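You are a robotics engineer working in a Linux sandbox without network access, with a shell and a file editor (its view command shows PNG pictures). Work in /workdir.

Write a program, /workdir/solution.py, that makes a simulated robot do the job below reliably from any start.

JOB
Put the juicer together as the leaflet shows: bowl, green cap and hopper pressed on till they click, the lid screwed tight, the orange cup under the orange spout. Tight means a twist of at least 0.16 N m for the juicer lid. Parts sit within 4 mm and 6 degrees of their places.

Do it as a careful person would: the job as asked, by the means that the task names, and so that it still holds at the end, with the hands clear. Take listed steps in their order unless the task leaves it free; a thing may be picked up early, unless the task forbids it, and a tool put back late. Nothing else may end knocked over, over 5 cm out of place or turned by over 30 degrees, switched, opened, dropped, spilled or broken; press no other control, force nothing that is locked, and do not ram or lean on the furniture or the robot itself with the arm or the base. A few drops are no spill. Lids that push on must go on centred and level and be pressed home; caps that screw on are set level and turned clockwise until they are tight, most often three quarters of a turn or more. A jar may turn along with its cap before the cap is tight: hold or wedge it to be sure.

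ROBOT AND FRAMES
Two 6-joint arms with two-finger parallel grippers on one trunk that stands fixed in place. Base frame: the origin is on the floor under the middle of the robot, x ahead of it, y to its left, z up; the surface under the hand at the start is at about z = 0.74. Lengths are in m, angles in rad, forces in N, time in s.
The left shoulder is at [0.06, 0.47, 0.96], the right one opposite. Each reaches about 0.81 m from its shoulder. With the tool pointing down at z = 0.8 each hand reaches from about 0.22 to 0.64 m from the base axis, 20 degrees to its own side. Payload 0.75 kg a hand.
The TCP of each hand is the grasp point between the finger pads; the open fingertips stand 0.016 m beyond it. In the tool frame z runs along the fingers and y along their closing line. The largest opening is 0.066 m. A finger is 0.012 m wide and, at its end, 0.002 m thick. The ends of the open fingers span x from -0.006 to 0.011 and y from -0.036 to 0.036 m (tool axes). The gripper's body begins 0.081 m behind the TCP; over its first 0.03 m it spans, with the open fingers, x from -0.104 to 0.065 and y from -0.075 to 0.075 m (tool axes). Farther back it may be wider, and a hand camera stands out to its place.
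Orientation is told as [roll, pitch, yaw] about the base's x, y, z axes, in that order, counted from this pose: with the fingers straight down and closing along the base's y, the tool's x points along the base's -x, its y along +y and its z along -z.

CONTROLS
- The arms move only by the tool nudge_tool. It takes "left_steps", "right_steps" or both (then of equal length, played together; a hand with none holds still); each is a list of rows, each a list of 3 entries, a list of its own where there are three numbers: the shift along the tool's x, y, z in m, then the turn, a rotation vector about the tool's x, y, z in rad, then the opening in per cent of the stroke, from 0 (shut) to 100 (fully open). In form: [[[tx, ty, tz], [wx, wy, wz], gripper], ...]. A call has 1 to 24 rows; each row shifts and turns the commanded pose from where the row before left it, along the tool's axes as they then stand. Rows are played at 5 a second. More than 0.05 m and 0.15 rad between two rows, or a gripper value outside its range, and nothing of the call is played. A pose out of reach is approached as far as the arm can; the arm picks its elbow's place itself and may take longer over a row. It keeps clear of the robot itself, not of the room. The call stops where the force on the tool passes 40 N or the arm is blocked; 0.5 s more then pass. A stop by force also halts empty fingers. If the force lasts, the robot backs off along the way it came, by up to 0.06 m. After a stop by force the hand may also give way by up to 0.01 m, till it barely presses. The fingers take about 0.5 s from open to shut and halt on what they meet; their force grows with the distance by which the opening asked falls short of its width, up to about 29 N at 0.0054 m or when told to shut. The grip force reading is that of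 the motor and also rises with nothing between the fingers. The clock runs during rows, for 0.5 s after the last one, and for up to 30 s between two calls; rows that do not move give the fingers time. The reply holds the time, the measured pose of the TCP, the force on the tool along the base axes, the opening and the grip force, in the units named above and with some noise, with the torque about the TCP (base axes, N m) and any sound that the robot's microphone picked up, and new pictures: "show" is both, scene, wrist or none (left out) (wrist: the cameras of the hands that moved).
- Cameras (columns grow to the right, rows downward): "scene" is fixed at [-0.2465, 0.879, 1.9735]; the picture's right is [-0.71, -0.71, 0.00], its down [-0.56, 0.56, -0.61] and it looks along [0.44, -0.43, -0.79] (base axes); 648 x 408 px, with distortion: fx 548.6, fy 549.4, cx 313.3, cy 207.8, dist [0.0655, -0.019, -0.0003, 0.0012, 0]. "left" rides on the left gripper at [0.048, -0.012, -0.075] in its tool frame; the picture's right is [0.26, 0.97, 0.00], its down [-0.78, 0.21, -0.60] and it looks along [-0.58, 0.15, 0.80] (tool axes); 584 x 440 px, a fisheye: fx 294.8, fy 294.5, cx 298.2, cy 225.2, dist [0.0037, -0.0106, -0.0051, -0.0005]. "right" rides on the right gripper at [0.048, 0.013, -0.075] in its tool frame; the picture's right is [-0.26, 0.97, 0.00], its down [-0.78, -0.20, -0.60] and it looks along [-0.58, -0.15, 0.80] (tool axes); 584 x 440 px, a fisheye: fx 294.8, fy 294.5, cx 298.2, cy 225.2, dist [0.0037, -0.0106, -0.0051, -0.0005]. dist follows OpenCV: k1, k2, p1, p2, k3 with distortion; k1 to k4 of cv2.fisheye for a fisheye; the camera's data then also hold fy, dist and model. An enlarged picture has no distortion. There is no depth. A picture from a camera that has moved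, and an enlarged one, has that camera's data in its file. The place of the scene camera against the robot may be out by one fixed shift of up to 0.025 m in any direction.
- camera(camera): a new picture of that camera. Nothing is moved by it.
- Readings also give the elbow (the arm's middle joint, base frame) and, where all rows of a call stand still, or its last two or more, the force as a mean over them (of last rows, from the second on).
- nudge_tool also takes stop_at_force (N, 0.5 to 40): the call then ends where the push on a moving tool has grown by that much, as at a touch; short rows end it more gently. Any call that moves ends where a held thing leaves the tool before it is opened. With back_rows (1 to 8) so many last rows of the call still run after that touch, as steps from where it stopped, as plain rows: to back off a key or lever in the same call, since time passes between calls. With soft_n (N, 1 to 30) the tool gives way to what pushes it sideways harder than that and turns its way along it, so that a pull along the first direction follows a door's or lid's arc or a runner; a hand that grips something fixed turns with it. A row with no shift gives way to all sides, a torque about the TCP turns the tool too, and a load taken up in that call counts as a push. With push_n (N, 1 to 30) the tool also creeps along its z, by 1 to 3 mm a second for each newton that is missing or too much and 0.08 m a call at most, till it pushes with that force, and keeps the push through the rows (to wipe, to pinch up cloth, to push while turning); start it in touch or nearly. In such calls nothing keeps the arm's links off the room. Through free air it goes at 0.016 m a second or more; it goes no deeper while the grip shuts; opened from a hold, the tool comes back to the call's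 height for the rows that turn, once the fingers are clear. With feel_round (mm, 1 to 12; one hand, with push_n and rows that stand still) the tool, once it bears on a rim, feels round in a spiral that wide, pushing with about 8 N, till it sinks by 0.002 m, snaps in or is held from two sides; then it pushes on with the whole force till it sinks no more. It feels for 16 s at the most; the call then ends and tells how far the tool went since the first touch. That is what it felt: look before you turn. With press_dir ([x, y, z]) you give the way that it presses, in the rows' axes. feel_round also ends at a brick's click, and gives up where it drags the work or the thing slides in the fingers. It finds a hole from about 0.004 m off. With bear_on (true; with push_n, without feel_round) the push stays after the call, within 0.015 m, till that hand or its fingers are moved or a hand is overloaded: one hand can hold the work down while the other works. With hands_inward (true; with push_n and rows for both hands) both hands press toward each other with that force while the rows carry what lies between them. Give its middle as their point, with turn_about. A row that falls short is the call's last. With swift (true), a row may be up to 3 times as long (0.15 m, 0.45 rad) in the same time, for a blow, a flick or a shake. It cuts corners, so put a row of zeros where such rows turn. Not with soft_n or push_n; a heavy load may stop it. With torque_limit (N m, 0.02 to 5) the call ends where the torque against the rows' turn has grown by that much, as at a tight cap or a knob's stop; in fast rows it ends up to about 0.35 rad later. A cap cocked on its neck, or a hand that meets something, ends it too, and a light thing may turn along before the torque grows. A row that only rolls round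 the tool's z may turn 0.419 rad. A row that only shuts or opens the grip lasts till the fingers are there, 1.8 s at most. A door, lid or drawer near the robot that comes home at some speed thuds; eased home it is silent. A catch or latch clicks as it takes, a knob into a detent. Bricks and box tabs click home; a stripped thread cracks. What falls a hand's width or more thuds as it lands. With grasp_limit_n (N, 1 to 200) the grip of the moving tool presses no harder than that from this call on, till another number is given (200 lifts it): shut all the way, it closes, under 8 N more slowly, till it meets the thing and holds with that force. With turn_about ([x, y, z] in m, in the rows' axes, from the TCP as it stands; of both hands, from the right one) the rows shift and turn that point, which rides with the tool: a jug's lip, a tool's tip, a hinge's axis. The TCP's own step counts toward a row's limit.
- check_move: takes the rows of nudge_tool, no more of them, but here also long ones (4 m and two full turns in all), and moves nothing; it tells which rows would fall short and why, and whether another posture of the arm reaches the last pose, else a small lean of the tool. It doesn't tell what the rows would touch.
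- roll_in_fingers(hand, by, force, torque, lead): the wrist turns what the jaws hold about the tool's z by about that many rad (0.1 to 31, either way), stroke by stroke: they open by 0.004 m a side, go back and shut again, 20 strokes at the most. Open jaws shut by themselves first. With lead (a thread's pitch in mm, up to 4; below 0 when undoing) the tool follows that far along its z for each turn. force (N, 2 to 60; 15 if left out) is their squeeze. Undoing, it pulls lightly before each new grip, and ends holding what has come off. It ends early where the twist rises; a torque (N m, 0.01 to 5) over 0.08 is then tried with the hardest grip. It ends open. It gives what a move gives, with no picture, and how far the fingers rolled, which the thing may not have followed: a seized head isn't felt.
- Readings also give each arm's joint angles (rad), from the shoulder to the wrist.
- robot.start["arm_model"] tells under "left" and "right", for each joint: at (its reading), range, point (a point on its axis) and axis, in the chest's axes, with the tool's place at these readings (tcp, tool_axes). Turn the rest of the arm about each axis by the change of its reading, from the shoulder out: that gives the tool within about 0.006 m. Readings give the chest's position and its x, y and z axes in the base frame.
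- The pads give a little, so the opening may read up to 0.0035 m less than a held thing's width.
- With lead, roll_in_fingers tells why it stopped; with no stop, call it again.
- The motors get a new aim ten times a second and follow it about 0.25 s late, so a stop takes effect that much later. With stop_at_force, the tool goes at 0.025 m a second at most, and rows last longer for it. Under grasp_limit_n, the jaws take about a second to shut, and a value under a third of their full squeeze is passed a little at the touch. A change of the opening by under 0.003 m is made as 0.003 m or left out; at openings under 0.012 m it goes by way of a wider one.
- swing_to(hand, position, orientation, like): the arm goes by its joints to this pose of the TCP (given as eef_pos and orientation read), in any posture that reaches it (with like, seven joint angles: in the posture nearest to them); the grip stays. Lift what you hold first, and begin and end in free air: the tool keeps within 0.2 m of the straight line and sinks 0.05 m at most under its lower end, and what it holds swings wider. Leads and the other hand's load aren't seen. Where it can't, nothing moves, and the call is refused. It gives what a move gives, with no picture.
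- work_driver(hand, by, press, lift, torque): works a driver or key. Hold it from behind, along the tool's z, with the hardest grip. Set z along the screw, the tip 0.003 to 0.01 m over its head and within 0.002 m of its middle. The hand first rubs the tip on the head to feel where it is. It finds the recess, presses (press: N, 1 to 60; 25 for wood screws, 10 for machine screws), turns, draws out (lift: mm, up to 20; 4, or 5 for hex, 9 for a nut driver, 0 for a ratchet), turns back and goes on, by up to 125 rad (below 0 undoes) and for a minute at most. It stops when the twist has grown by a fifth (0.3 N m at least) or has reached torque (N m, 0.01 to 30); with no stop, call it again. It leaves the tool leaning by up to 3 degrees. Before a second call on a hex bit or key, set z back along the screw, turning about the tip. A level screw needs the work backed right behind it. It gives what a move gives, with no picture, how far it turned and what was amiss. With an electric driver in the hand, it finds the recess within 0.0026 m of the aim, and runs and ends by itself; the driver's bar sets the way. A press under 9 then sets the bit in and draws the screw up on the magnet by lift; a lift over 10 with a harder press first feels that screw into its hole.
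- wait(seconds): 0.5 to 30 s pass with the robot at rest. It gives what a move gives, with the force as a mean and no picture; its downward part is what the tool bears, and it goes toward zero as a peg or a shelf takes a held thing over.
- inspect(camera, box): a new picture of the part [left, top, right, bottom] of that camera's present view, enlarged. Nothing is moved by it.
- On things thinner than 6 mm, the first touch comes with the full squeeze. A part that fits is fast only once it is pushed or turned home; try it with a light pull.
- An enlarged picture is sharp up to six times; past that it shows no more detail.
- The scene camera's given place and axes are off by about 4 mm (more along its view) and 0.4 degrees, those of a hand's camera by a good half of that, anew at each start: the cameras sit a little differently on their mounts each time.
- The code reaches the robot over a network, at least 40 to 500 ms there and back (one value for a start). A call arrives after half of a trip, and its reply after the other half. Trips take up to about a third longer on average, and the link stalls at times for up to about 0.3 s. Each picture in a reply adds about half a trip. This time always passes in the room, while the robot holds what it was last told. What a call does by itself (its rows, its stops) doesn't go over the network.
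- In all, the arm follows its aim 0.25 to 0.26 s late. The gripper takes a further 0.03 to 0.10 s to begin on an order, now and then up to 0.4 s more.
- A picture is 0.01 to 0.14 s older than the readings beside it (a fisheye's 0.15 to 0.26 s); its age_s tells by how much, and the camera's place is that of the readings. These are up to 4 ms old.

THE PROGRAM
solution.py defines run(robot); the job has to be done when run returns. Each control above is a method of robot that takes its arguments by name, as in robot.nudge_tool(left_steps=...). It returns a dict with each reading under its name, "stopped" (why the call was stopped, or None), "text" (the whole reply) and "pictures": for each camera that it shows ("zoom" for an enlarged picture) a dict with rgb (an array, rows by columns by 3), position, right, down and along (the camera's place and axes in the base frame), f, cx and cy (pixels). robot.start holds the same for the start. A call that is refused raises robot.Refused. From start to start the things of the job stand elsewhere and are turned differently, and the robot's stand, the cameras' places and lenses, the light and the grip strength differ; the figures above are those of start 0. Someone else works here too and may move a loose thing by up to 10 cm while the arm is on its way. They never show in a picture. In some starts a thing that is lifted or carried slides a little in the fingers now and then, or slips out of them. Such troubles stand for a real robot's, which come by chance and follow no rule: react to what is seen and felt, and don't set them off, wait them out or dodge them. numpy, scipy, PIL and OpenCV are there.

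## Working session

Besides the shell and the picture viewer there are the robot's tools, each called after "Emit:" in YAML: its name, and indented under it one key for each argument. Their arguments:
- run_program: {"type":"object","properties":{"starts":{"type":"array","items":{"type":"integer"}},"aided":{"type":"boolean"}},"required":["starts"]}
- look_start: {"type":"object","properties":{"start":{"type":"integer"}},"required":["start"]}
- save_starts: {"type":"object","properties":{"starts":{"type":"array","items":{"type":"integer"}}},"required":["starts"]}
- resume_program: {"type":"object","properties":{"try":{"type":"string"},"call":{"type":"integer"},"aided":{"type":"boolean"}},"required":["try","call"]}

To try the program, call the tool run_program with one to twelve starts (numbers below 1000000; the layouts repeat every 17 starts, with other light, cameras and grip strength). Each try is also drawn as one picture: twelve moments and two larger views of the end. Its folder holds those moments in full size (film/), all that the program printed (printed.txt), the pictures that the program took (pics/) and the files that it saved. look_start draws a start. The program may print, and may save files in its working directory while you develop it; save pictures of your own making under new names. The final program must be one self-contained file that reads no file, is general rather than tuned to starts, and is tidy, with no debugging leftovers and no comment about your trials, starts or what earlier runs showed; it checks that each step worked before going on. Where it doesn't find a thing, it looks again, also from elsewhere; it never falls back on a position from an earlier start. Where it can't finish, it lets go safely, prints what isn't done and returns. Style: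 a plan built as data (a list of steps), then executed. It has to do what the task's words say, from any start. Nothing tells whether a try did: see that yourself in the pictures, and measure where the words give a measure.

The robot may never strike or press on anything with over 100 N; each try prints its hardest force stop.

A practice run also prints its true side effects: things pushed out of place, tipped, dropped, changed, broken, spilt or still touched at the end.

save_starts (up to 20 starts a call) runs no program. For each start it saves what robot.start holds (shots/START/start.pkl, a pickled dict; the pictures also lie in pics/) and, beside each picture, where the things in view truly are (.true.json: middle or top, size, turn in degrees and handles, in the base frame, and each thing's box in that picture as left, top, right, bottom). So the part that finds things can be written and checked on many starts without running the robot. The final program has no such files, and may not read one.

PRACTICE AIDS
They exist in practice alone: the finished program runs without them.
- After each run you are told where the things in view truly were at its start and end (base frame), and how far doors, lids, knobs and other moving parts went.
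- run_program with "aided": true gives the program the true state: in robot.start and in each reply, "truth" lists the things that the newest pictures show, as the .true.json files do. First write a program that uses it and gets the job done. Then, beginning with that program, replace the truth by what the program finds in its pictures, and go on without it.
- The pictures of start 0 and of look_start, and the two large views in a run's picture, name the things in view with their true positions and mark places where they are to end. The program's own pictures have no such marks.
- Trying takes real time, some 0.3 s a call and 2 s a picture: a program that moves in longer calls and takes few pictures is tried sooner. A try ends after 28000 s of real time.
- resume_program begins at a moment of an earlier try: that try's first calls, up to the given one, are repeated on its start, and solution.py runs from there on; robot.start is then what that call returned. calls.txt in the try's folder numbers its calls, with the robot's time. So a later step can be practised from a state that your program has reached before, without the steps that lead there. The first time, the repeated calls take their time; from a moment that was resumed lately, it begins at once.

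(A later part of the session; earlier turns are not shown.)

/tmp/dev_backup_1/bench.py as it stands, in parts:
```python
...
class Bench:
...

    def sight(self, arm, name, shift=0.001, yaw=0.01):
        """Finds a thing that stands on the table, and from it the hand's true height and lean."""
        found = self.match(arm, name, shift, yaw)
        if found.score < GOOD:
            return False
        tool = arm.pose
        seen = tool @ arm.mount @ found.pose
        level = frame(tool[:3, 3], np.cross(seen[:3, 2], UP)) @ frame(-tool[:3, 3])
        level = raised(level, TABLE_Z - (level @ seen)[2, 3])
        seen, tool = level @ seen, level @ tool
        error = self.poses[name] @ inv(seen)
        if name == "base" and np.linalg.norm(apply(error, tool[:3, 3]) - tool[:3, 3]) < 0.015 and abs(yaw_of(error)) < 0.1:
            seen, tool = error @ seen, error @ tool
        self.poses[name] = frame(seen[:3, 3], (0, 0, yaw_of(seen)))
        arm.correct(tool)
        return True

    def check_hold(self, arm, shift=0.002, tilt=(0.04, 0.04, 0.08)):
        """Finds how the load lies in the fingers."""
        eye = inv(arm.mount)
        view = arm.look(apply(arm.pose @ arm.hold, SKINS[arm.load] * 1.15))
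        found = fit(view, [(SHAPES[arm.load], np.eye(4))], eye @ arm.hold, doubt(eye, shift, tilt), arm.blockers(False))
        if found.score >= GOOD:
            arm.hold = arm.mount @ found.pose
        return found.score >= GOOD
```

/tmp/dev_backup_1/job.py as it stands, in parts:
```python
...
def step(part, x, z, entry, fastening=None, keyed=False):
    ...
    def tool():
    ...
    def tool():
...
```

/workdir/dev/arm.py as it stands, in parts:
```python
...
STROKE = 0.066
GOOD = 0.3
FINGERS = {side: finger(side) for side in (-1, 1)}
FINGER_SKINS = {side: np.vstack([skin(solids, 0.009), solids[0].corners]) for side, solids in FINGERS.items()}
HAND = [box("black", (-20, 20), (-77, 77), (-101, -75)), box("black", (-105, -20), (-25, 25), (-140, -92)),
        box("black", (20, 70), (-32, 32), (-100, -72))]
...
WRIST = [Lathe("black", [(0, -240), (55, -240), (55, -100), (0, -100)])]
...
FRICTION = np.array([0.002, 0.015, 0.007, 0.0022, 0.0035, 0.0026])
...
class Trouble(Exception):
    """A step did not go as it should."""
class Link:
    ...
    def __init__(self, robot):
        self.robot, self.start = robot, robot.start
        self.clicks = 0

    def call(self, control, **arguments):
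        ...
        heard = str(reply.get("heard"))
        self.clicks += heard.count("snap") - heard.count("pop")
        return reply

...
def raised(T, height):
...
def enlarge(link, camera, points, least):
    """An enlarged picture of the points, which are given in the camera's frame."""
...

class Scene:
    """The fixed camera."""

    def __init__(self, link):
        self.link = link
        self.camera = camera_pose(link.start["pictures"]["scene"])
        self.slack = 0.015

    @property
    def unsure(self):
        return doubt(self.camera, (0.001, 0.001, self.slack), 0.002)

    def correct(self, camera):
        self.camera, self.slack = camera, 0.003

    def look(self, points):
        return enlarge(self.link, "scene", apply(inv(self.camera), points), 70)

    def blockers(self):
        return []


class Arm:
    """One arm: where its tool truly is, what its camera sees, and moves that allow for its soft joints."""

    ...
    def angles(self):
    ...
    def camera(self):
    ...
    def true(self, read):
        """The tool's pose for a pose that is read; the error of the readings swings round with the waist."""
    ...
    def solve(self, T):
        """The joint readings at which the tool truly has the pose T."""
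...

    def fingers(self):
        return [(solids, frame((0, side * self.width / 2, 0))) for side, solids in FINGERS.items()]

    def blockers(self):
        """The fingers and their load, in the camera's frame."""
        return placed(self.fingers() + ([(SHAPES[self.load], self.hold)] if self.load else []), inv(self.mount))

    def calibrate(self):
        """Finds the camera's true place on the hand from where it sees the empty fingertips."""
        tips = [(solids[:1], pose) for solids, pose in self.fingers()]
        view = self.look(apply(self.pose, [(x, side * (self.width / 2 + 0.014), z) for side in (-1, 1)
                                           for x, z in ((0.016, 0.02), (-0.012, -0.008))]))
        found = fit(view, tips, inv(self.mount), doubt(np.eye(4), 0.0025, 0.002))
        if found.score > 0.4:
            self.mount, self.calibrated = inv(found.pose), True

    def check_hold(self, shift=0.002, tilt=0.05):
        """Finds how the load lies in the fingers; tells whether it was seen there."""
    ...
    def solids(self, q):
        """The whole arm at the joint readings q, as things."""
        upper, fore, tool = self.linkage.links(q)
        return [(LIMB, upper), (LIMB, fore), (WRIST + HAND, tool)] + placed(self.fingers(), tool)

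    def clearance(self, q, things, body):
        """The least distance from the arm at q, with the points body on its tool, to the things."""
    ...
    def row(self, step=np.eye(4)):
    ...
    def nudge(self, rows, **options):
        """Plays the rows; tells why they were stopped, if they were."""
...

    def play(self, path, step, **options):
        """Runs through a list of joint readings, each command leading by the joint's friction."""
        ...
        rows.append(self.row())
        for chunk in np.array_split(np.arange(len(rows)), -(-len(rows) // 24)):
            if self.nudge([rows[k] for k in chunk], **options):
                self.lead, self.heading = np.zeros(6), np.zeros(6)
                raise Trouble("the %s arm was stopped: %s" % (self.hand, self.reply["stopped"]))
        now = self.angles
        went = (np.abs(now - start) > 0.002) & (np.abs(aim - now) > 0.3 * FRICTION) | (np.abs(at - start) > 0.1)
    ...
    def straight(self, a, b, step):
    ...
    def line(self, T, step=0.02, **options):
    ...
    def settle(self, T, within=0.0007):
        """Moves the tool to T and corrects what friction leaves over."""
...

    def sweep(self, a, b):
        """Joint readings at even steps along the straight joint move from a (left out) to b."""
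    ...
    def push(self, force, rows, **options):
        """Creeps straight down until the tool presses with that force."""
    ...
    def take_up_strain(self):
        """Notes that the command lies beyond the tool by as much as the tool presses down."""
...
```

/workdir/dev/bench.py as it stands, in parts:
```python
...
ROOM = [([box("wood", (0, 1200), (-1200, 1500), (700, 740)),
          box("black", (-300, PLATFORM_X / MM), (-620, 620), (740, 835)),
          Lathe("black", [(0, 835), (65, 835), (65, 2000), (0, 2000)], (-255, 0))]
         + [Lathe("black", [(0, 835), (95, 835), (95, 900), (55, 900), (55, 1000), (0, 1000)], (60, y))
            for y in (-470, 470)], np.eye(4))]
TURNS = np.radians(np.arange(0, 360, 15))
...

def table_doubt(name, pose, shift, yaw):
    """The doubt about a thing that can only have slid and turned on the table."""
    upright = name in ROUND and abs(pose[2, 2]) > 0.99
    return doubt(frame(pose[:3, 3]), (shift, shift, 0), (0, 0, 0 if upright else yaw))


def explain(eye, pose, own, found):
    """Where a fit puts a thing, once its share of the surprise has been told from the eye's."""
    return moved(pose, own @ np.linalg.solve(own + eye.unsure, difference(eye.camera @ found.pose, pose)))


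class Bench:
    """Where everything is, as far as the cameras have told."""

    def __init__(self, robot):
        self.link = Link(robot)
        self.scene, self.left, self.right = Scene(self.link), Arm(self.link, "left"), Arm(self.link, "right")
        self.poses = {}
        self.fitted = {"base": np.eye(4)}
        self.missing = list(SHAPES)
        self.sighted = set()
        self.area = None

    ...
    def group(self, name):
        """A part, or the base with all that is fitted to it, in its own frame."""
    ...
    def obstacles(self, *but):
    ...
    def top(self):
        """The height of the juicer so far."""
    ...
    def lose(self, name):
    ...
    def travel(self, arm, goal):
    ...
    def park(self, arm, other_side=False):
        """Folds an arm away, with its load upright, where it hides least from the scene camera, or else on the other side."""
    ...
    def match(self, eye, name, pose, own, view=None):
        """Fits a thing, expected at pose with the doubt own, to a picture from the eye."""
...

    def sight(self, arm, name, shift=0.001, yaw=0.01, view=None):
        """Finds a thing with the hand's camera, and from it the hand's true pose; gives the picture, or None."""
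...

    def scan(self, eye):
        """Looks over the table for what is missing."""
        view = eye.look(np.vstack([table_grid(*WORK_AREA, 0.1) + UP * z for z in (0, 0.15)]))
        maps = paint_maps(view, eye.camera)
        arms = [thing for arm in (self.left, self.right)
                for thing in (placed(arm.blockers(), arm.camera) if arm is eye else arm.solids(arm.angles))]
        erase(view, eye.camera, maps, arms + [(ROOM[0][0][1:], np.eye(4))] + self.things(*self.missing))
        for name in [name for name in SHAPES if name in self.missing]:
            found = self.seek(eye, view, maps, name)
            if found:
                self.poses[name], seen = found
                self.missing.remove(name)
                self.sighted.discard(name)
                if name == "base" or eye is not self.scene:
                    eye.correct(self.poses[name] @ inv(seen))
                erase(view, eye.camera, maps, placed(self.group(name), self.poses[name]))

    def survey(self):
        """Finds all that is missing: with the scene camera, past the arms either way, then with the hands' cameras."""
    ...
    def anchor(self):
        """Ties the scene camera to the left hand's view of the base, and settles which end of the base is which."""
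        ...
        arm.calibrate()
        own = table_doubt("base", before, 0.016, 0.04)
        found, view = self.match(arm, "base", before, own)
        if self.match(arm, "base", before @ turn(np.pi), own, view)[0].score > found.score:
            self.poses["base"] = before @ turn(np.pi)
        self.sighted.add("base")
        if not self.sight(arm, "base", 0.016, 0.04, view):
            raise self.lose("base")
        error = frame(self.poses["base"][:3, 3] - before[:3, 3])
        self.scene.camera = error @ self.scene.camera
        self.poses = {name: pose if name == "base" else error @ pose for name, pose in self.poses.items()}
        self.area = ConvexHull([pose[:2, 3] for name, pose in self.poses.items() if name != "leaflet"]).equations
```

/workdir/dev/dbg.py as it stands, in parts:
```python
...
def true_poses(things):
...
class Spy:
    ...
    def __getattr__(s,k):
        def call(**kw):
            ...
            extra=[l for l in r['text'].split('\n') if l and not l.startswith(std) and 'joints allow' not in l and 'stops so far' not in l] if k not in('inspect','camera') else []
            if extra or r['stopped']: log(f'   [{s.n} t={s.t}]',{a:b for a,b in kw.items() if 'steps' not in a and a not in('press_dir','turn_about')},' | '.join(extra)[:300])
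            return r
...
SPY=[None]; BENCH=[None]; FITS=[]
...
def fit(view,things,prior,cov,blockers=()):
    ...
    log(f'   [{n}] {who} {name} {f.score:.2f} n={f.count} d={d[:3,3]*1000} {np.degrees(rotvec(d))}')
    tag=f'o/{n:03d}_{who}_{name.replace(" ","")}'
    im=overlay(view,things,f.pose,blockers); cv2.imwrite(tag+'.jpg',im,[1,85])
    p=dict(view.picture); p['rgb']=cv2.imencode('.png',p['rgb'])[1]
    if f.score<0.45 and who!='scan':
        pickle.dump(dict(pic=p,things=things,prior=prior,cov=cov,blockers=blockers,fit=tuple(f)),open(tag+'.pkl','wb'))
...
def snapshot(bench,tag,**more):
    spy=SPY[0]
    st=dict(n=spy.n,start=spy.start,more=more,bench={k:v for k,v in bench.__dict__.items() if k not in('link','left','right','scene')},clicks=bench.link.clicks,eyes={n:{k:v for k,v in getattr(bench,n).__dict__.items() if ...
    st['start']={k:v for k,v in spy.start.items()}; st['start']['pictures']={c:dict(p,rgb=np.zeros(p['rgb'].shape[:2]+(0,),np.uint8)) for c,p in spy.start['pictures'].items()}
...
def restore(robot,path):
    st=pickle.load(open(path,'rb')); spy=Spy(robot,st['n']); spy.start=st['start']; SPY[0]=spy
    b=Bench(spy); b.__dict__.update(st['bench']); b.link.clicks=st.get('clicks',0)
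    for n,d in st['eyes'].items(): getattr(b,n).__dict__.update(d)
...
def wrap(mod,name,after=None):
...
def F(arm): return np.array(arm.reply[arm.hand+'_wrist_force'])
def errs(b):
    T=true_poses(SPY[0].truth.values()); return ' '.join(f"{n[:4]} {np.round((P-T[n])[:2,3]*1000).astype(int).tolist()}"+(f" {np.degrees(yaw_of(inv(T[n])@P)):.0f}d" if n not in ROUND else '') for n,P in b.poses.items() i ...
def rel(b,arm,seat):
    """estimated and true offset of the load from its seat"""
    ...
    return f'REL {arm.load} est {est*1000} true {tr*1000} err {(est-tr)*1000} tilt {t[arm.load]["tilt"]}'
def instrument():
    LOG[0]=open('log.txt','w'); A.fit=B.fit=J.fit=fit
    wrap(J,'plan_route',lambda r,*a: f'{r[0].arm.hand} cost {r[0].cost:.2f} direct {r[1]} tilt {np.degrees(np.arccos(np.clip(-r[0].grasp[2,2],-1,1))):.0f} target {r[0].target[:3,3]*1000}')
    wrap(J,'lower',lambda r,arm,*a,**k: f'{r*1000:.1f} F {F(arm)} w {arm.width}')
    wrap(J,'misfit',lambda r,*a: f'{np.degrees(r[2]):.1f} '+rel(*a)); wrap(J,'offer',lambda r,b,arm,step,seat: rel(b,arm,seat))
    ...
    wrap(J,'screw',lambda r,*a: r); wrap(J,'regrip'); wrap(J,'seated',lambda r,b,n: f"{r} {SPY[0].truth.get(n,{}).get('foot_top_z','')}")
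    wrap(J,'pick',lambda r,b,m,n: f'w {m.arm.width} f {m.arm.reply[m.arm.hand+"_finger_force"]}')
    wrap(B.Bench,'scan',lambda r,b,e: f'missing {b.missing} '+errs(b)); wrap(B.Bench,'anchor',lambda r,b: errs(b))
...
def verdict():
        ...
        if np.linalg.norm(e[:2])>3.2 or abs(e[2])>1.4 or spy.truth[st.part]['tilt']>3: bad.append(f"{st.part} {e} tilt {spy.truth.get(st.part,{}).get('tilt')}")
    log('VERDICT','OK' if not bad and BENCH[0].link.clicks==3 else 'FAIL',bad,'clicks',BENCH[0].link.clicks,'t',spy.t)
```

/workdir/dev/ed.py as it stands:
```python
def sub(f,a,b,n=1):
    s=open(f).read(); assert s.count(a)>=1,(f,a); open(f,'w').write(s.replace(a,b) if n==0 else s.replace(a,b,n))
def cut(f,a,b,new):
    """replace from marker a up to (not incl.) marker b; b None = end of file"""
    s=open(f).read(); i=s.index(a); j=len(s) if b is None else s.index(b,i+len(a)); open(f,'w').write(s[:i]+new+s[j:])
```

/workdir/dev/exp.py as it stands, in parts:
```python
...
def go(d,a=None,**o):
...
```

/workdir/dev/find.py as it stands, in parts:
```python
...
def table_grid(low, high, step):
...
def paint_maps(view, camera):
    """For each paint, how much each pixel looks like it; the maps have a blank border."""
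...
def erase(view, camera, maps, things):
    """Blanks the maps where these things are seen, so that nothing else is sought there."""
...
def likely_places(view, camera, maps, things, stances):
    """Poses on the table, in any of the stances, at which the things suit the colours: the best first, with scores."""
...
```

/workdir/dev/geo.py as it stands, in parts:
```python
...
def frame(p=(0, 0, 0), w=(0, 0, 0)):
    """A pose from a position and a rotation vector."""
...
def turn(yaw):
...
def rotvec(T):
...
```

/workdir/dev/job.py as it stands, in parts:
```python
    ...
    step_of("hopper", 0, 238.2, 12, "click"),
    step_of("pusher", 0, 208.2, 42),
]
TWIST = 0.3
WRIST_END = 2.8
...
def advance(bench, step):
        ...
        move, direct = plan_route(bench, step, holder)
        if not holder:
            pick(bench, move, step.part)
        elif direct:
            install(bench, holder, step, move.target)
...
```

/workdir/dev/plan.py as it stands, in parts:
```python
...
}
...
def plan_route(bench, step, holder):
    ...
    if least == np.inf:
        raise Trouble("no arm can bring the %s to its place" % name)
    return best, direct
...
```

```bash
cat /tmp/bash_jobs.1000/064a95139190/stdout /tmp/bash_jobs.1000/064a95139190/stderr
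```

```text
0 0  ju:L12 pu:L12 bo:L ca:R(2.0)L12 wi:L-12 st:L-36(3.1) au:L12 li:L ho:RL pu:RL12 29s
1 0  ju:L12 pu:RL bo:L ca:L-36(4.9) wi:L-12 st:L24 au:L24 li:L ho:RL pu:L12 17s
2 0  ju:RL12 pu:RL bo:L ca:L12(2.2) wi:L st:RL au:RL12 li:L ho:RL12 pu:L12 26s
3 0  ju:L24 pu:L-12 bo:L ca:L wi:L st:L au:L li:L ho:RL pu:L 7s
4 0  ju:L pu:L12 bo:L ca:RL wi:L st:L-36(3.2) au:L li:L ho:RL pu:L12 15s
5 0  ju:L pu:R12L12 bo:L ca:L wi:L-12 st:L24 au:L12 li:L ho:RL pu:R12L12 17s
6 0  ju:L12 pu:RL bo:L ca:R(2.0)L wi:L st:L-12 au:L li:L ho:RL pu:L24 21s
7 0  ju:L12 pu:RL bo:L ca:L12 wi:L st:RL au:L24 li:L ho:RL pu:L12 26s
8 0  ju:L pu:L12 bo:L ca:L36(5.5) wi:L st:L au:RL li:L ho:L pu:L12 6s
9 0  ju:RL12 pu:RL12 bo:L ca:L wi:L st:R24L au:L12 li:L ho:RL pu:R12L12 15s
10 0  ju:RL pu:RL bo:L ca:RL wi:L st:R24L au:L24 li:L ho:RL pu:L12 22s
11 0  ju:L12 pu:RL bo:L ca:L24(3.1) wi:L-12(2.0) st:L-24(2.3) au:L li:L ho:RL pu:L 15s
12 0  ju:RL pu:RL bo:L ca:L-36(5.0) wi:L st:L24 au:R12L li:L ho:RL pu:RL 20s
13 0  ju:L pu:L24 bo:L ca:L wi:L st:L24 au:L li:L ho:RL pu:L 16s
14 0  ju:RL pu:RL bo:L ca:L wi:L st:L au:L li:L ho:RL pu:L36(2.2) 10s
15 0  ju:RL12 pu:RL12 bo:L ca:RL-12(3.2) wi:L st:R-12L24 au:L12 li:L ho:RL pu:RL12 40s
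16 0  ju:L24 pu:RL bo:L ca:L wi:L st:R24L au:L li:L ho:RL pu:L 24s
2 1 base->[402.  34.] ju:RL24 pu:RL bo:L ca:L-24(2.7) wi:L st:RL24 au:RL12 li:FAIL ho:FAIL pu:L24 27s
11 1 wiper->[716. 792.] ju:L12 pu:RL bo:L ca:L24(3.1) wi:FAIL st:L-24(2.3) au:L li:L ho:RL pu:L 13s
8 3 strainer->[305. 153.] ju:L pu:L12 bo:L ca:FAIL wi:L st:L au:RL li:L ho:L pu:L12 5s
```

```bash
cd /workdir/dev; mkdir -p old1; cp *.py old1/; python3 - <<'E'
from ed import *
# ---- arm
sub('arm.py','GOOD = 0.3\n','GOOD = 0.34\n')
cut('arm.py','class Scene:','class Arm:','''class Scene:
    """The fixed camera."""

    def __init__(self, link, arms):
        self.link, self.arms = link, arms
        self.camera = camera_pose(link.start["pictures"]["scene"])
        self.slack = 0.015

    @property
    def unsure(self):
        return doubt(self.camera, (0.001, 0.001, self.slack), 0.002)

    def correct(self, camera):
        self.camera, self.slack = camera, 0.003

    def look(self, points):
        return enlarge(self.link, "scene", apply(inv(self.camera), points), 70)

    def blockers(self):
        """The arms and their loads, in the camera's frame."""
        return placed([thing for arm in self.arms for thing in arm.solids(arm.angles)], inv(self.camera))


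''')
cut('arm.py','    def fingers(self):','    def calibrate','''    def fingers(self):
        return [(solids, frame((0, side * self.width / 2, 0))) for side, solids in FINGERS.items()]

    def cargo(self):
        """The fingers and their load, in the tool's frame."""
        return self.fingers() + ([(SHAPES[self.load], self.hold)] if self.load else [])

    def blockers(self):
        return placed(self.cargo(), inv(self.mount))

    def share_seen(self, tool, points):
        """How many of the points the camera would see past the fingers and their load, were the tool there."""
        points = apply(inv(tool @ self.mount), points)
        return np.mean((unit(points)[:, 2] > 0.72) * clearness(np.zeros(3), points, self.blockers()))

''')
sub('arm.py','(WRIST + HAND, tool)] + placed(self.fingers(), tool)','(WRIST + HAND, tool)] + placed(self.cargo(), self.true(tool))')
sub('arm.py','''    def sweep(self, a, b):''','''    def descend(self, T):
        """Comes down to T in short steps, in which the joints keep their heading and so steer truly."""
        start = self.angles
        for _ in range(int((self.pose[2, 3] - T[2, 3]) / 0.004) + 3):
            height = self.pose[2, 3] - T[2, 3]
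            if height < 0.0015:
                break
            self.run([self.row(inv(self.pose) @ raised(T, max(height - 0.004, 0)))])
        self.heading = np.sign(self.angles - start)
        self.lead = self.heading * FRICTION

    def sweep(self, a, b):''')
sub('arm.py','''        for chunk in np.array_split(np.arange(len(rows)), -(-len(rows) // 24)):
            if self.nudge([rows[k] for k in chunk], **options):
                self.lead, self.heading = np.zeros(6), np.zeros(6)
                raise Trouble("the %s arm was stopped: %s" % (self.hand, self.reply["stopped"]))
        now''','''        self.run(rows, **options)
        now''')
sub('arm.py','''    def play(self, path, step, **options):''','''    def run(self, rows, **options):
        """Plays any number of rows that have to be played to their end."""
        for chunk in np.array_split(np.arange(len(rows)), -(-len(rows) // 24)):
            if self.nudge([rows[k] for k in chunk], **options):
                self.lead, self.heading = np.zeros(6), np.zeros(6)
                raise Trouble("the %s arm was %s" % (self.hand, self.reply["stopped"].split(";")[0]))

    def play(self, path, step, **options):''')
# ---- bench
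cut('bench.py','def table_doubt','class Bench:','''def table_doubt(name, pose, shift, yaw):
    """The doubt about a thing that can only have slid and turned on the table."""
    upright = name in ROUND and abs(pose[2, 2]) > 0.99
    return doubt(frame(pose[:3, 3]), (shift, shift, 0), (0, 0, 0 if upright else yaw))


def explain(eye, pose, found, *doubts):
    """Where a fit puts a thing, its share of the surprise told from the eye's under the first doubt that allows for it."""
    surprise = difference(eye.camera @ found.pose, pose)
    for own in doubts:
        pull = np.linalg.solve(own + eye.unsure, surprise)
        if pull @ surprise < 25:
            break
    return moved(pose, own @ pull)


''')
sub('bench.py','''        self.scene, self.left, self.right = Scene(self.link), Arm(self.link, "left"), Arm(self.link, "right")
''','''        self.left, self.right = self.arms = Arm(self.link, "left"), Arm(self.link, "right")
        self.scene = Scene(self.link, self.arms)
''')
sub('bench.py','''        self.sighted = set()
''','')
cut('bench.py','    def sight(self','    def scan(self','''    def sight(self, arm, name, shift=0.001, yaw=0.01):
        """Finds a thing with the hand's camera, and from it the hand's true pose; gives the picture."""
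        pose = self.poses[name]
        own = table_doubt(name, pose, shift, yaw)
        found, view = self.match(arm, name, pose, own)
        if found.score < GOOD:
            raise self.lose(name)
        self.poses[name] = explain(arm, pose, found, own * (0.001 / shift) ** 2, own)
        arm.correct(self.poses[name] @ inv(found.pose))
        return view

    def sees_juicer(self, arm, tool):
        return arm.share_seen(tool, self.points("base", self.poses["base"])[::7]) > 0.2

    def vantage(self, arm, tool):
        """The joint readings for the tool's pose, moved aside as far as it takes to see the juicer past the load."""
        body, things = arm.body(arm.width), self.obstacles()
        for shift in [frame()] + [turn(a) @ frame((r, 0, 0)) @ turn(-a) for r in (0.04, 0.08, 0.12) for a in TURNS[::2]]:
            q = arm.solve(shift @ tool)
            if self.sees_juicer(arm, shift @ tool) and arm.linkage.strain(q) < np.inf and arm.clearance(q, things, body) > 0.01:
                return q
        return arm.solve(tool)

    def review(self, place, *but):
        """Checks with the scene camera that nothing near a place has been moved meanwhile."""
        near = {name: self.points(name, pose) for name, pose in self.poses.items() if name not in but}
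        near = {name: points for name, points in near.items() if np.linalg.norm((points - place)[:, :2], axis=1).min() < 0.18}
        view = self.scene.look(np.vstack([place, *near.values()]))
        for name, points in near.items():
            pose, hiders = self.poses[name], placed(self.scene.blockers(), self.scene.camera) + self.things(name)
            if name != "leaflet" and clearness(self.scene.camera[:3, 3], points[::3], hiders).mean() > 0.6:
                found, _ = self.match(self.scene, name, pose, table_doubt(name, pose, 0.003, 0.02), view)
                if found.score < GOOD:
                    raise self.lose(name)

    def stances(self, name):
        """The ways in which a thing may stand on the table."""
        if name == "base" and self.area is not None:
            return [turn(yaw_of(self.poses[name]) + a) for a in TURNS[:7] - TURNS[3]]
        return [np.eye(4)] if name in ROUND else [turn(a) for a in (TURNS[15:22] if name == "leaflet" else TURNS)]

    def seek(self, eye, view, maps, name):
        """Tries the places that suit a thing's colours by its shape in a close view; gives the best fit, or None."""
        known, tried, best, merit = self.things(*self.missing), [], None, 0
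        for colour, pose in likely_places(view, eye.camera, maps, self.group(name), self.stances(name)):
            if colour < max(0.22, merit / 0.7) or len(tried) == 6:
                break
            fresh = all(np.linalg.norm((pose - other)[:3, 3]) > 0.025 or np.linalg.norm(rotvec(inv(other) @ pose)) > 0.5
                        for other in tried)
            if fresh and gap(self.points(name, pose)[::3], known) > -0.004:
                tried.append(pose)
                own = table_doubt(name, pose, 0.007, 0.13)
                found, _ = self.match(eye, name, pose, own)
                if found.score > 0.4 and colour * found.score > merit:
                    best, merit = (explain(eye, pose, found, own), found.pose), colour * found.score
        return best

''')
cut('bench.py','    def scan(self','    def survey','''    def scan(self, eye):
        """Looks over the table for what is missing."""
        view = eye.look(np.vstack([table_grid(*WORK_AREA, 0.1) + UP * z for z in (0, 0.15)]))
        maps = paint_maps(view, eye.camera)
        arms = [thing for arm in self.arms
                for thing in (placed(arm.cargo(), arm.pose) if arm is eye else arm.solids(arm.angles))]
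        erase(view, eye.camera, maps, arms + [(ROOM[0][0][1:], np.eye(4))] + self.things(*self.missing))
        for name in [name for name in SHAPES if name in self.missing]:
            found = self.seek(eye, view, maps, name)
            if found:
                self.poses[name], seen = found
                self.missing.remove(name)
                if eye is not self.scene or (name == "base" and self.area is None):
                    eye.correct(self.poses[name] @ inv(seen))
                erase(view, eye.camera, maps, placed(self.group(name), self.poses[name]))

''')
cut('bench.py','        own = table_doubt("base", before, 0.016, 0.04)','        self.area = Convex','''        own = table_doubt("base", before, 0.016, 0.04)
        found, view = self.match(arm, "base", before, own)
        other_way, _ = self.match(arm, "base", before @ turn(np.pi), own, view)
        if other_way.score > found.score:
            found, before = other_way, before @ turn(np.pi)
        if found.score < GOOD:
            raise self.lose("base")
        after = explain(arm, before, found, own)
        arm.correct(after @ inv(found.pose))
        self.poses["base"] = before
        self.review(before[:3, 3])
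        error = frame(after[:3, 3] - before[:3, 3])
        self.scene.camera = error @ self.scene.camera
        self.poses = {name: error @ pose for name, pose in self.poses.items()}
''')
E
grep -n "sighted" *.py | grep -v old
```

```text
job.py:106:    bench.sighted.add(name)
```

```bash
cd /workdir/dev; grep -h -B8 "^  pick" ../runs/031_*/log.txt | grep -E "check_hold|^  pick" | sed -e 's/.*check_hold \(.*\) 0\.[0-9]* n=.*/\1/; s/.* w \([0-9.]*\) f.*/\1/' | paste - - | sort | awk -F'\t' '{a[$1]=a[$1]" "$2} END{for(k in a)print k,a[k]}'
python3 - <<'E'
from ed import *
sub('bench.py','own * (0.001 / shift) ** 2','own * (0.0005 / shift) ** 2')
sub('arm.py','''        self.clicks = 0
''','''        self.snaps = self.pops = 0
''')
sub('arm.py','''        self.clicks += heard.count("snap") - heard.count("pop")
''','''        self.snaps += heard.count("snap")
        self.pops += heard.count("pop")
''')
sub('job.py','step_of("pusher", 0, 208.2, 42)','step_of("pusher", 0, 208.2, 45)')
cut('job.py','TWIST = 0.3',None,'''
# How far over its seat a part may rest before it is fastened (m).
RESTS = {None: 0.004, "click": 0.005, "screw": 0.007}
TWIST = 0.3
WRIST_END = 2.8


# Taking up and setting down.

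def holds(arm):
    """Finds how the load lies in the fingers, and tells whether it is still there; a thin wall can only be seen."""
    width = GRIPS[arm.load].width * MM
    if abs(arm.width - width) > 0.0045:
        return False
    return arm.check_hold() or arm.check_hold(0.006, 0.2) or width > 0.005


def need_hold(arm):
    if not holds(arm):
        raise Trouble("the %s is not in the fingers" % arm.load)


def approach(arm, tool):
    """Goes the last stretch slowly, and backs off if something is in the way."""
    start = arm.pose
    for _ in range(3):
        try:
            return arm.line(tool, stop_at_force=12)
        except Trouble:
            if arm.reply[arm.hand + "_wrist_force"][2] > 9:
                break
    arm.line(start)
    raise Trouble("something is in the way of the fingers")


def pick(bench, move, name):
    """Takes up a part, unless it turns out to stand so far off that the move has to be planned anew."""
    arm, grip, planned = move.arm, GRIPS[name], bench.poses[name]

    def poses():
        return pick_poses(name, bench.poses[name], move.grasp)
    bench.park(bench.other(arm))
    arm.opening = grip.opening * MM
    bench.travel(arm, arm.solve(poses()[2]))
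    if not arm.calibrated:
        arm.calibrate()
    bench.sight(arm, name, 0.011, 0.06)
    bench.review(planned[:3, 3], name)
    if np.abs(bench.poses[name] - planned)[:3, 3].max() > 0.02:
        return
    arm.settle(poses()[1], 0.002)
    bench.sight(arm, name)
    arm.settle(poses()[1], 0.001)
    approach(arm, poses()[0])
    arm.grip(0, grasp_limit_n=grip.force)
    arm.load, arm.hold = name, inv(arm.pose) @ bench.poses.pop(name)
    arm.line(raised(arm.pose, 0.04), 0.01)
    need_hold(arm)


def lower(arm, tool, **options):
    """Lets the load down as far as it goes, toward the hand's pose tool."""
    height = arm.pose[2, 3] - tool[2, 3]
    while True:
        stopped = arm.push(6, int(np.clip(5 + height / 0.0025, 5, 24)), **options)
        before, height = height, arm.pose[2, 3] - tool[2, 3]
        if stopped or height < 0.003 or before - height < 0.03:
            return


def let_go(arm):
    """Opens the fingers and draws them back."""
    arm.grip(GRIPS[arm.load].opening * MM)
    arm.load = None
    arm.line(place_poses(arm.pose, 0)[2], 0.012)


def set_down(bench, arm, target):
    name = arm.load
    bench.travel(arm, arm.solve(raised(target @ inv(arm.hold), 0.04)))
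    need_hold(arm)
    bench.review(target[:3, 3])
    arm.settle(raised(target @ inv(arm.hold), 0.018), 0.003)
    lower(arm, raised(target @ inv(arm.hold), -0.01))
    pose = arm.pose @ arm.hold
    bench.poses[name] = frame((*pose[:2, 3], TABLE_Z), (0, 0, yaw_of(pose)))
    let_go(arm)


# Putting on.

def over(bench, seat, height):
    """The left hand's pose that has its load so high over a seat."""
    return raised(bench.poses["base"] @ seat @ inv(bench.left.hold), height)


def misfit(bench, seat, pose):
    """How far a pose is from a seat: sideways and upward (m), and by its tilt (rad)."""
    error = inv(bench.poses["base"] @ seat) @ pose
    return np.linalg.norm(error[:2, 3]), error[2, 3], np.arccos(min(error[2, 2], 1))


def rests_in(bench, step, seat, pose):
    return np.less(misfit(bench, seat, pose), (0.005, RESTS[step.fastening], 0.09)).all()


def offer(bench, step, seat):
    """Brings the load to just over its seat."""
    arm, clear = bench.left, max(bench.top() + 0.025 - seat[2, 3], step.entry + 0.04)
    bench.travel(arm, bench.vantage(arm, over(bench, seat, clear)))
    need_hold(arm)
    bench.sight(arm, "base", 0.006, 0.04)
    arm.settle(over(bench, seat, clear), 0.003)
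    arm.line(over(bench, seat, step.entry + 0.028))
    need_hold(arm)
    if bench.sees_juicer(arm, arm.pose):
        bench.sight(arm, "base")
    arm.descend(over(bench, seat, step.entry + 0.003))


def insert(bench, step, seat):
    """Lets the load into its seat; if it catches, aims anew where it is seen to be off, or else feels for the way in."""
    arm, options = bench.left, {}
    for _ in range(5):
        lower(arm, over(bench, seat, 0), **options)
        need_hold(arm)
        if rests_in(bench, step, seat, arm.pose @ arm.hold):
            return
        aside, height, _ = misfit(bench, seat, arm.pose @ arm.hold)
        options = dict(feel_round=4) if aside < 0.002 and not options else {}
        if not options:
            arm.line(raised(arm.pose, 0.02), 0.01)
            need_hold(arm)
            arm.descend(over(bench, seat, height + 0.003))
    raise Trouble("the %s doesn't go into its seat" % step.part)


def regrip(arm):
    """Turns the open hand back and takes the lid again, centred and gently so as not to pry the bowl loose."""
    held = arm.hold
    arm.grip(STROKE)
    lid = arm.pose @ held
    arm.play(arm.straight(arm.pose, lid @ turn(2.75) @ inv(held), 0.02)
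             + arm.straight(lid @ turn(2.75) @ inv(held), lid @ turn(5.5) @ inv(held), 0.02), 0.03)
    arm.hold = inv(arm.pose) @ lid
    arm.check_hold()
    arm.settle(frame((arm.pose @ arm.hold)[:3, 3] - (arm.pose @ held)[:3, 3]) @ arm.pose)
    arm.grip(0, grasp_limit_n=5)
    arm.grip(0, grasp_limit_n=200)
    arm.hold = held


def screw(arm):
    """Turns the lid clockwise, pressing lightly, until the twist stops it twice running; backs out if it is cocked."""
    axis = apply(arm.hold, (0, 0, GRIPS[arm.load].height * MM - PAD[2])).tolist()
    turned, stops = 0, 0
    while stops < 2 and turned < 16:
        before, angle = arm.angles[5], 0.04 if stops else 0.1
        rows = min(int((WRIST_END + 0.1 - before) / angle), 8 if stops else 16)
        if rows < 3:
            regrip(arm)
            continue
        stopped = arm.nudge([arm.row(turn(angle))] * rows, push_n=6, torque_limit=TWIST, turn_about=axis)
        arm.take_up_strain()
        turned += arm.angles[5] - before
        stops = stops + 1 if stopped and "torque" in stopped else 0
    if turned < 1.5:
        arm.nudge([arm.row(turn(-0.1))] * (int(turned / 0.1) + 2), push_n=2, turn_about=axis)
    if not 1.5 <= turned < 16:
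        raise Trouble("the lid's thread did not take")


def bear_down(arm, forces, travel):
    """Presses harder and harder until there is a click or the hand has gone down by more than travel."""
    snaps, height = arm.link.snaps, arm.pose[2, 3]
    for force in forces:
        if arm.link.snaps == snaps and height - arm.pose[2, 3] < travel:
            arm.push(force, 7 if force == forces[0] else 4)


def install(bench, step, target):
    """Puts the load in its seat, screws it on or presses it home as far as the grip allows, and lets go."""
    arm = bench.left
    if step.fastening == "screw":
        target = target @ turn(arm.solve(target @ inv(arm.hold))[5] + WRIST_END - 0.1)
    seat = inv(bench.poses["base"]) @ target
    offer(bench, step, seat)
    insert(bench, step, seat)
    if step.fastening == "screw":
        screw(arm)
    elif step.fastening == "click" and not GRIPS[step.part].offset:
        arm.grip(0, grasp_limit_n=200)
        bear_down(arm, (8, 12, 16, 20, 24), 0.005)
    bench.fitted[step.part] = seat
    let_go(arm)
    if step.fastening is None or (step.fastening == "click" and unlatched(bench) > 0):
        examine(bench, step)


def look_in_seat(bench, step, seat):
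    """Where a part is seen, in its seat or caught over it; None if it isn't."""
    arm = bench.left
    view, eye = bench.sight(arm, "base", 0.002, 0.02), inv(arm.camera)
    others = placed([thing for thing in bench.things() if thing[0] is not SHAPES[step.part]], eye)
    priors = [eye @ raised(bench.poses["base"] @ seat, height) for height in np.arange(0, step.entry + 0.005, 0.012)]
    found = max((fit(view, [(SHAPES[step.part], np.eye(4))], prior, doubt(prior, 0.003, 0.05), arm.blockers() + others)
                 for prior in priors), key=lambda found: found.score)
    return arm.camera @ found.pose if found.score >= GOOD else None


def examine(bench, step):
    """Looks whether a part that has been let go sits in its place; if not, it counts as loose again."""
    pose = look_in_seat(bench, step, bench.fitted[step.part])
    if pose is None or not rests_in(bench, step, bench.fitted[step.part], pose):
        del bench.fitted[step.part]
        if pose is None:
            raise bench.lose(step.part)
        bench.poses[step.part] = pose
        raise Trouble("the %s sits badly" % step.part)


# Pressing home.

def unlatched(bench):
    """How many of the parts that have been put on still have to click, or have to click again."""
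    return len(set(bench.fitted) & set(PRESSES)) - bench.link.snaps + bench.link.pops


def press(bench, name):
    """Presses a part home with the fingertips."""
    arm = bench.left
    arm.opening, relative = plan_press(bench, name)

    def poses():
        base = bench.poses["base"]
        return press_poses(base @ relative, apply(base @ bench.fitted[name], SKINS[name])[:, 2].max())
    bench.travel(arm, arm.solve(poses()[2]))
    bench.sight(arm, "base", 0.002, 0.02)
    arm.settle(poses()[1], 0.001)
    arm.line(poses()[0])
    bear_down(arm, (8, 15, 21, 26, 30, 30), 0.016)
    arm.line(poses()[0])
    arm.line(poses()[2])


def latch(bench, step):
    """Presses the step's part home, and the earlier ones if one was heard to come loose."""
    for name in dict.fromkeys([step.part, *(PRESSES if bench.link.pops else [])]):
        if unlatched(bench) > 0 and name in PRESSES and name in bench.fitted:
            press(bench, name)
            if unlatched(bench) > 0 and name == step.part:
                examine(bench, step)
    if unlatched(bench) > 0:
        raise Trouble("a part did not click")


# Working through the plan.

def recover(bench, step):
    """Sorts out what the hands still hold after a trouble."""
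    for arm in bench.arms:
        if arm.load:
            arm.grip(0)
        if arm.load and (step.part in bench.fitted or not holds(arm)):
            aside = misfit(bench, step.seat, arm.pose @ arm.hold)[0]
            let_go(arm)
            if step.part not in bench.fitted:
                bench.lose(step.part)
                pose = look_in_seat(bench, step, step.seat) if aside < 0.03 else None
                if pose is not None:
                    bench.poses[step.part] = pose
                    bench.missing.remove(step.part)


def advance(bench, step):
    """Takes the next action that a step needs; tells whether the step is done."""
    holder = next((arm for arm in bench.arms if arm.load), None)
    if bench.missing:
        bench.survey()
    elif bench.area is None:
        bench.anchor()
    elif step.part not in bench.fitted:
        move, direct = plan_route(bench, step, holder)
        if not holder:
            pick(bench, move, step.part)
        elif direct:
            install(bench, step, move.target)
        else:
            set_down(bench, holder, move.target)
    elif unlatched(bench) > 0:
        latch(bench, step)
    else:
        return True
    return False


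def carry_out(bench, step):
    """Works at a step until it is done, through a few troubles."""
    troubles, sorted_out = 0, 0
    for _ in range(30):
        try:
            if sorted_out < troubles:
                recover(bench, step)
                sorted_out = troubles
            if advance(bench, step):
                return
        except Trouble as trouble:
            print("%s: %s" % (step.part, trouble))
            troubles += 1
            if troubles == 7:
                break
    raise Trouble("too many troubles")


def withdraw(bench, arm):
    """Puts down what the hand still holds, and takes it out of the way."""
    if arm.load:
        moves = [plan_move(bench, arm, arm.load, None, spot, 0.02) for spot in free_spots(bench, arm.load, arm)]
        move = min(moves, key=lambda move: move.cost, default=None)
        try:
            if move and move.cost < np.inf:
                set_down(bench, arm, move.target)
        finally:
            if arm.load:
                lower(arm, raised(arm.pose, TABLE_Z - (arm.pose @ arm.hold)[2, 3]))
                let_go(arm)
    bench.park(arm)


def run(robot):
    bench, todo = Bench(robot), list(PLAN)
    try:
        while todo:
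            carry_out(bench, todo[0])
            todo.pop(0)
        print("The juicer is put together.")
    except Trouble as trouble:
        print("Not done (%s): %s" % (trouble, ", ".join(step.part for step in todo)))
    for arm in bench.arms:
        try:
            withdraw(bench, arm)
        except Trouble as trouble:
            print("The %s hand stays where it is: %s" % (arm.hand, trouble))
''')
sub('plan.py','''        raise Trouble("no arm can bring the %s to its place" % name)''','''        if not holder:
            bench.lose(name)
        raise Trouble("no arm can bring the %s to its place" % name)''')
# dbg
sub('dbg.py',"if k not in('link','left','right','scene')},clicks=bench.link.clicks,","if k not in('link','left','right','scene','arms')},snaps=bench.link.snaps,pops=bench.link.pops,")
sub('dbg.py',"if k!='link'} for n","if k not in('link','arms')} for n")
sub('dbg.py',"b.link.clicks=st.get('clicks',0)","b.link.snaps=st.get('snaps',st.get('clicks',0)); b.link.pops=st.get('pops',0)")
cut('dbg.py',"    wrap(J,'lower'","    wrap(J,'pick'",'''    wrap(J,'lower',lambda r,arm,*a,**k: f'{k} F {F(arm)} w {arm.width}')
    wrap(J,'rests_in',lambda r,b,step,seat,pose: f'{r} {np.degrees(misfit(b,seat,pose)[2]):.1f} '+rel(b,step.part,seat,pose)); wrap(J,'offer',lambda r,b,step,seat: rel(b,step.part,seat,b.left.pose@b.left.hold))
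    wrap(J,'press',lambda r,b,n: f'{n} snaps {b.link.snaps}')
    wrap(J,'screw',lambda r,arm: arm.angles[5]); wrap(J,'regrip'); wrap(J,'recover')
    wrap(B.Bench,'vantage',lambda r,b,arm,tool: f"{arm.share_seen(tool,b.points('base',b.poses['base'])[::7]):.2f} shift {(arm.true(arm.linkage.pose(r))-tool)[:2,3]*1000}")
''')
cut('dbg.py','def rel(','def instrument','''def rel(b,name,seat,pose):
    """estimated and true offset of the load from its seat"""
    t=SPY[0].truth; est=pose[:3,3]-(b.poses['base']@seat)[:3,3]
    if name not in t or 'base' not in t: return f'est {est*1000}'
    T=true_poses([t[name],t['base']]); B=T['base'].copy(); B[:3,:3]=(B@turn(np.clip(yaw_of(inv(B)@b.poses['base']),-0.009,0.009)))[:3,:3]
    tr=T[name][:3,3]-(B@seat)[:3,3]
    return f'REL {name} est {est*1000} true {tr*1000} tilt {t[name]["tilt"]}'
''')
sub('dbg.py',"BENCH[0].link.clicks==3 else 'FAIL',bad,'clicks',BENCH[0].link.clicks,'t',spy.t)","BENCH[0].link.snaps-BENCH[0].link.pops==3 else 'FAIL',bad,'snaps',BENCH[0].link.snaps,'t',spy.t,errs(BENCH[0]))")
sub('dbg.py',"' | '.join(extra)[:300])","' | '.join(extra)[:300],*([r.get(h+'_wrist_force') for h in('left','right') if h+'_steps' in kw] if r['stopped'] else []))")
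sub('dbg.py',"if f.score<0.45 and who!='scan':","if f.score<0.45 and who not in('scan','<genexpr>'):")
sub('dbg.py',"    tag=f'o/{n:03d}_{who}_","    if who=='<genexpr>': who=f'seat{len(FITS)%10}'; FITS.append(0)\n    tag=f'o/{n:03d}_{who}_")
sub('dbg.py',"who not in('scan','<genexpr>')","who[:4] not in('scan','seat')")
sub('../sum.sh','seated .* False|regrip|screw \\[|direct False','rests_in.*False|regrip|vantage.*shift \\[[^]]*[0-9][0-9]\\.|review .* 0\\.[0-3]')
E
python3 -c "import dbg"; cp stub.txt ../solution.py
```

```text
0.0445  hopper
0.0192  lid
wiper  0.0046 0.0046
pulp cup  0.0578 0.0578 0.0578 0.058 0.058 pulp cup pulp cup
0.0234  juice cup
0.007  auger
cap  0.0203 0.0203 0.0205 0.0209 cap cap
0.0023  juice cup
0.0014  cap hopper
strainer  0.0059 0.0068 0.0084
hopper  0.0002 0.0013
0.0439  hopper
0.0236  
0.019  lid
0.0025  cap
0.0016  hopper
auger  0.019 auger
0.0563  bowl
0.057  bowl
0.0036  strainer
0.0574  pulp cup
0.0199  cap
juice cup  0.0566 0.0567 0.0578 0.0578
0.0557  bowl
0.0576  pulp cup pulp cup
0.0211  wiper
0.0202  wiper
0.0048  strainer
pusher  0.0228 0.0238 pusher
bowl  0.0016 0.0024 0.0027
0.0451  hopper
0.0203  wiper
0.0049  strainer
0.0077  strainer
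0.0191  lid
0.0078  auger
0.0011  pusher
```

Emit:
run_program:
  starts: [4,5,7]
  aided: true

```text
start 4: the program ran to its end; ended at 594 s after 428 calls; force stops 0; side effects: none; picture: runs/034_start4/film.png
truly, at the start (base frame, m): juicer base middle [0.465, 0.301, 0.802], turned -90.0 degrees; juice cup middle [0.313, 0.404, 0.779], turned 40.0 degrees; pulp cup middle [0.277, -0.057, 0.779], turned -163.0 degrees; wiper frame middle [0.515, 0.7, 0.775], turned 141.0 degrees; juicer strainer middle [0.627, 0.056, 0.782], turned 97.0 degrees; juicer auger middle [0.351, 0.046, 0.787], turned -48.0 degrees; food pusher middle [0.485, 0.084, 0.786], turned 74.0 degrees; juicer bowl middle [0.3, 0.626, 0.77], turned 93.0 degrees; drip stop cap middle [0.44, -0.178, 0.751], turned -28.0 degrees; juicer lid middle [0.525, 0.544, 0.792], turned -90.0 degrees; juicer hopper middle [0.626, -0.091, 0.758], turned 43.0 degrees
truly, at the end (base frame, m): juicer base middle [0.465, 0.301, 0.802], turned -90.0 degrees; juice cup middle [0.467, 0.183, 0.791], turned -20.0 degrees; pulp cup middle [0.466, 0.419, 0.791], turned -133.0 degrees; wiper frame middle [0.465, 0.3, 0.875], turned 96.0 degrees; juicer strainer middle [0.466, 0.3, 0.883], turned -163.0 degrees; juicer auger middle [0.463, 0.302, 0.891], turned -17.0 degrees; food pusher middle [0.466, 0.3, 0.995], turned 105.0 degrees; juicer bowl middle [0.477, 0.298, 0.865], turned -90.0 degrees; drip stop cap middle [0.465, 0.209, 0.874], turned -62.0 degrees; juicer lid middle [0.465, 0.301, 0.938], turned -149.0 degrees; juicer hopper middle [0.465, 0.301, 0.997], turned 122.0 degrees
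strainer: something is in the way of the fingers
The juicer is put together.

start 5: the program ran to its end; ended at 375 s after 277 calls; force stops 0; side effects: none; picture: runs/034_start5/film.png
truly, at the start (base frame, m): juicer base middle [0.478, 0.297, 0.802], turned -92.0 degrees; juice cup middle [0.327, 0.181, 0.779], turned 43.0 degrees; pulp cup middle [0.464, -0.247, 0.779], turned 115.0 degrees; wiper frame middle [0.629, 0.726, 0.775], turned -92.0 degrees; juicer strainer middle [0.574, 0.053, 0.782], turned 15.0 degrees; juicer auger middle [0.463, 0.032, 0.787], turned -167.0 degrees; food pusher middle [0.41, -0.117, 0.786], turned 107.0 degrees; juicer bowl middle [0.432, 0.707, 0.77], turned 89.0 degrees; drip stop cap middle [0.343, 0.431, 0.751], turned 91.0 degrees; juicer lid middle [0.63, 0.561, 0.792], turned 99.0 degrees; juicer hopper middle [0.663, -0.136, 0.758], turned 137.0 degrees
truly, at the end (base frame, m): juicer base middle [0.478, 0.297, 0.802], turned -92.0 degrees; juice cup middle [0.483, 0.413, 0.791], turned 25.0 degrees; pulp cup middle [0.475, 0.178, 0.791], turned 127.0 degrees; wiper frame middle [0.629, 0.726, 0.775], turned -92.0 degrees; juicer strainer middle [0.574, 0.053, 0.782], turned 15.0 degrees; juicer auger middle [0.463, 0.032, 0.787], turned -167.0 degrees; food pusher middle [0.41, -0.117, 0.786], turned 107.0 degrees; juicer bowl middle [0.468, 0.3, 0.865], turned 87.0 degrees; drip stop cap middle [0.343, 0.431, 0.751], turned 91.0 degrees; juicer lid middle [0.63, 0.561, 0.792], turned 99.0 degrees; juicer hopper middle [0.663, -0.136, 0.758], turned 137.0 degrees
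juice cup: the juice cup sits badly
pulp cup: the pulp cup is not where it was
bowl: a part did not click
bowl: a part did not click
bowl: a part did not click
bowl: a part did not click
bowl: a part did not click
bowl: a part did not click
bowl: a part did not click
Not done (too many troubles): bowl, cap, wiper, strainer, auger, lid, hopper, pusher

start 7: the program ran to its end; ended at 643 s after 465 calls; force stops 0; side effects: none; picture: runs/034_start7/film.png
truly, at the start (base frame, m): juicer base middle [0.447, 0.2, 0.802], turned -90.0 degrees; juice cup middle [0.308, -0.044, 0.779], turned -32.0 degrees; pulp cup middle [0.314, -0.181, 0.779], turned 107.0 degrees; wiper frame middle [0.669, 0.512, 0.775], turned -91.0 degrees; juicer strainer middle [0.446, -0.098, 0.782], turned -179.0 degrees; juicer auger middle [0.577, 0.115, 0.787], turned 82.0 degrees; food pusher middle [0.32, 0.149, 0.786], turned -113.0 degrees; juicer bowl middle [0.284, 0.493, 0.77], turned -90.0 degrees; drip stop cap middle [0.389, -0.003, 0.751], turned -92.0 degrees; juicer lid middle [0.494, 0.449, 0.792], turned -87.0 degrees; juicer hopper middle [0.453, -0.314, 0.758], turned 1.0 degrees
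truly, at the end (base frame, m): juicer base middle [0.447, 0.2, 0.802], turned -90.0 degrees; juice cup middle [0.449, 0.082, 0.791], turned -47.0 degrees; pulp cup middle [0.448, 0.318, 0.791], turned 106.0 degrees; wiper frame middle [0.448, 0.201, 0.875], turned 149.0 degrees; juicer strainer middle [0.448, 0.201, 0.883], turned -135.0 degrees; juicer auger middle [0.446, 0.2, 0.891], turned 52.0 degrees; food pusher middle [0.447, 0.201, 0.995], turned -112.0 degrees; juicer bowl middle [0.459, 0.197, 0.865], turned -90.0 degrees; drip stop cap middle [0.447, 0.108, 0.874], turned -153.0 degrees; juicer lid middle [0.447, 0.2, 0.938], turned -143.0 degrees; juicer hopper middle [0.447, 0.2, 0.997], turned 5.0 degrees
pulp cup: the pulp cup is not where it was
cap: nudge_tool was refused: row 1 steps farther than a row can; nothing moved
The juicer is put together.
```

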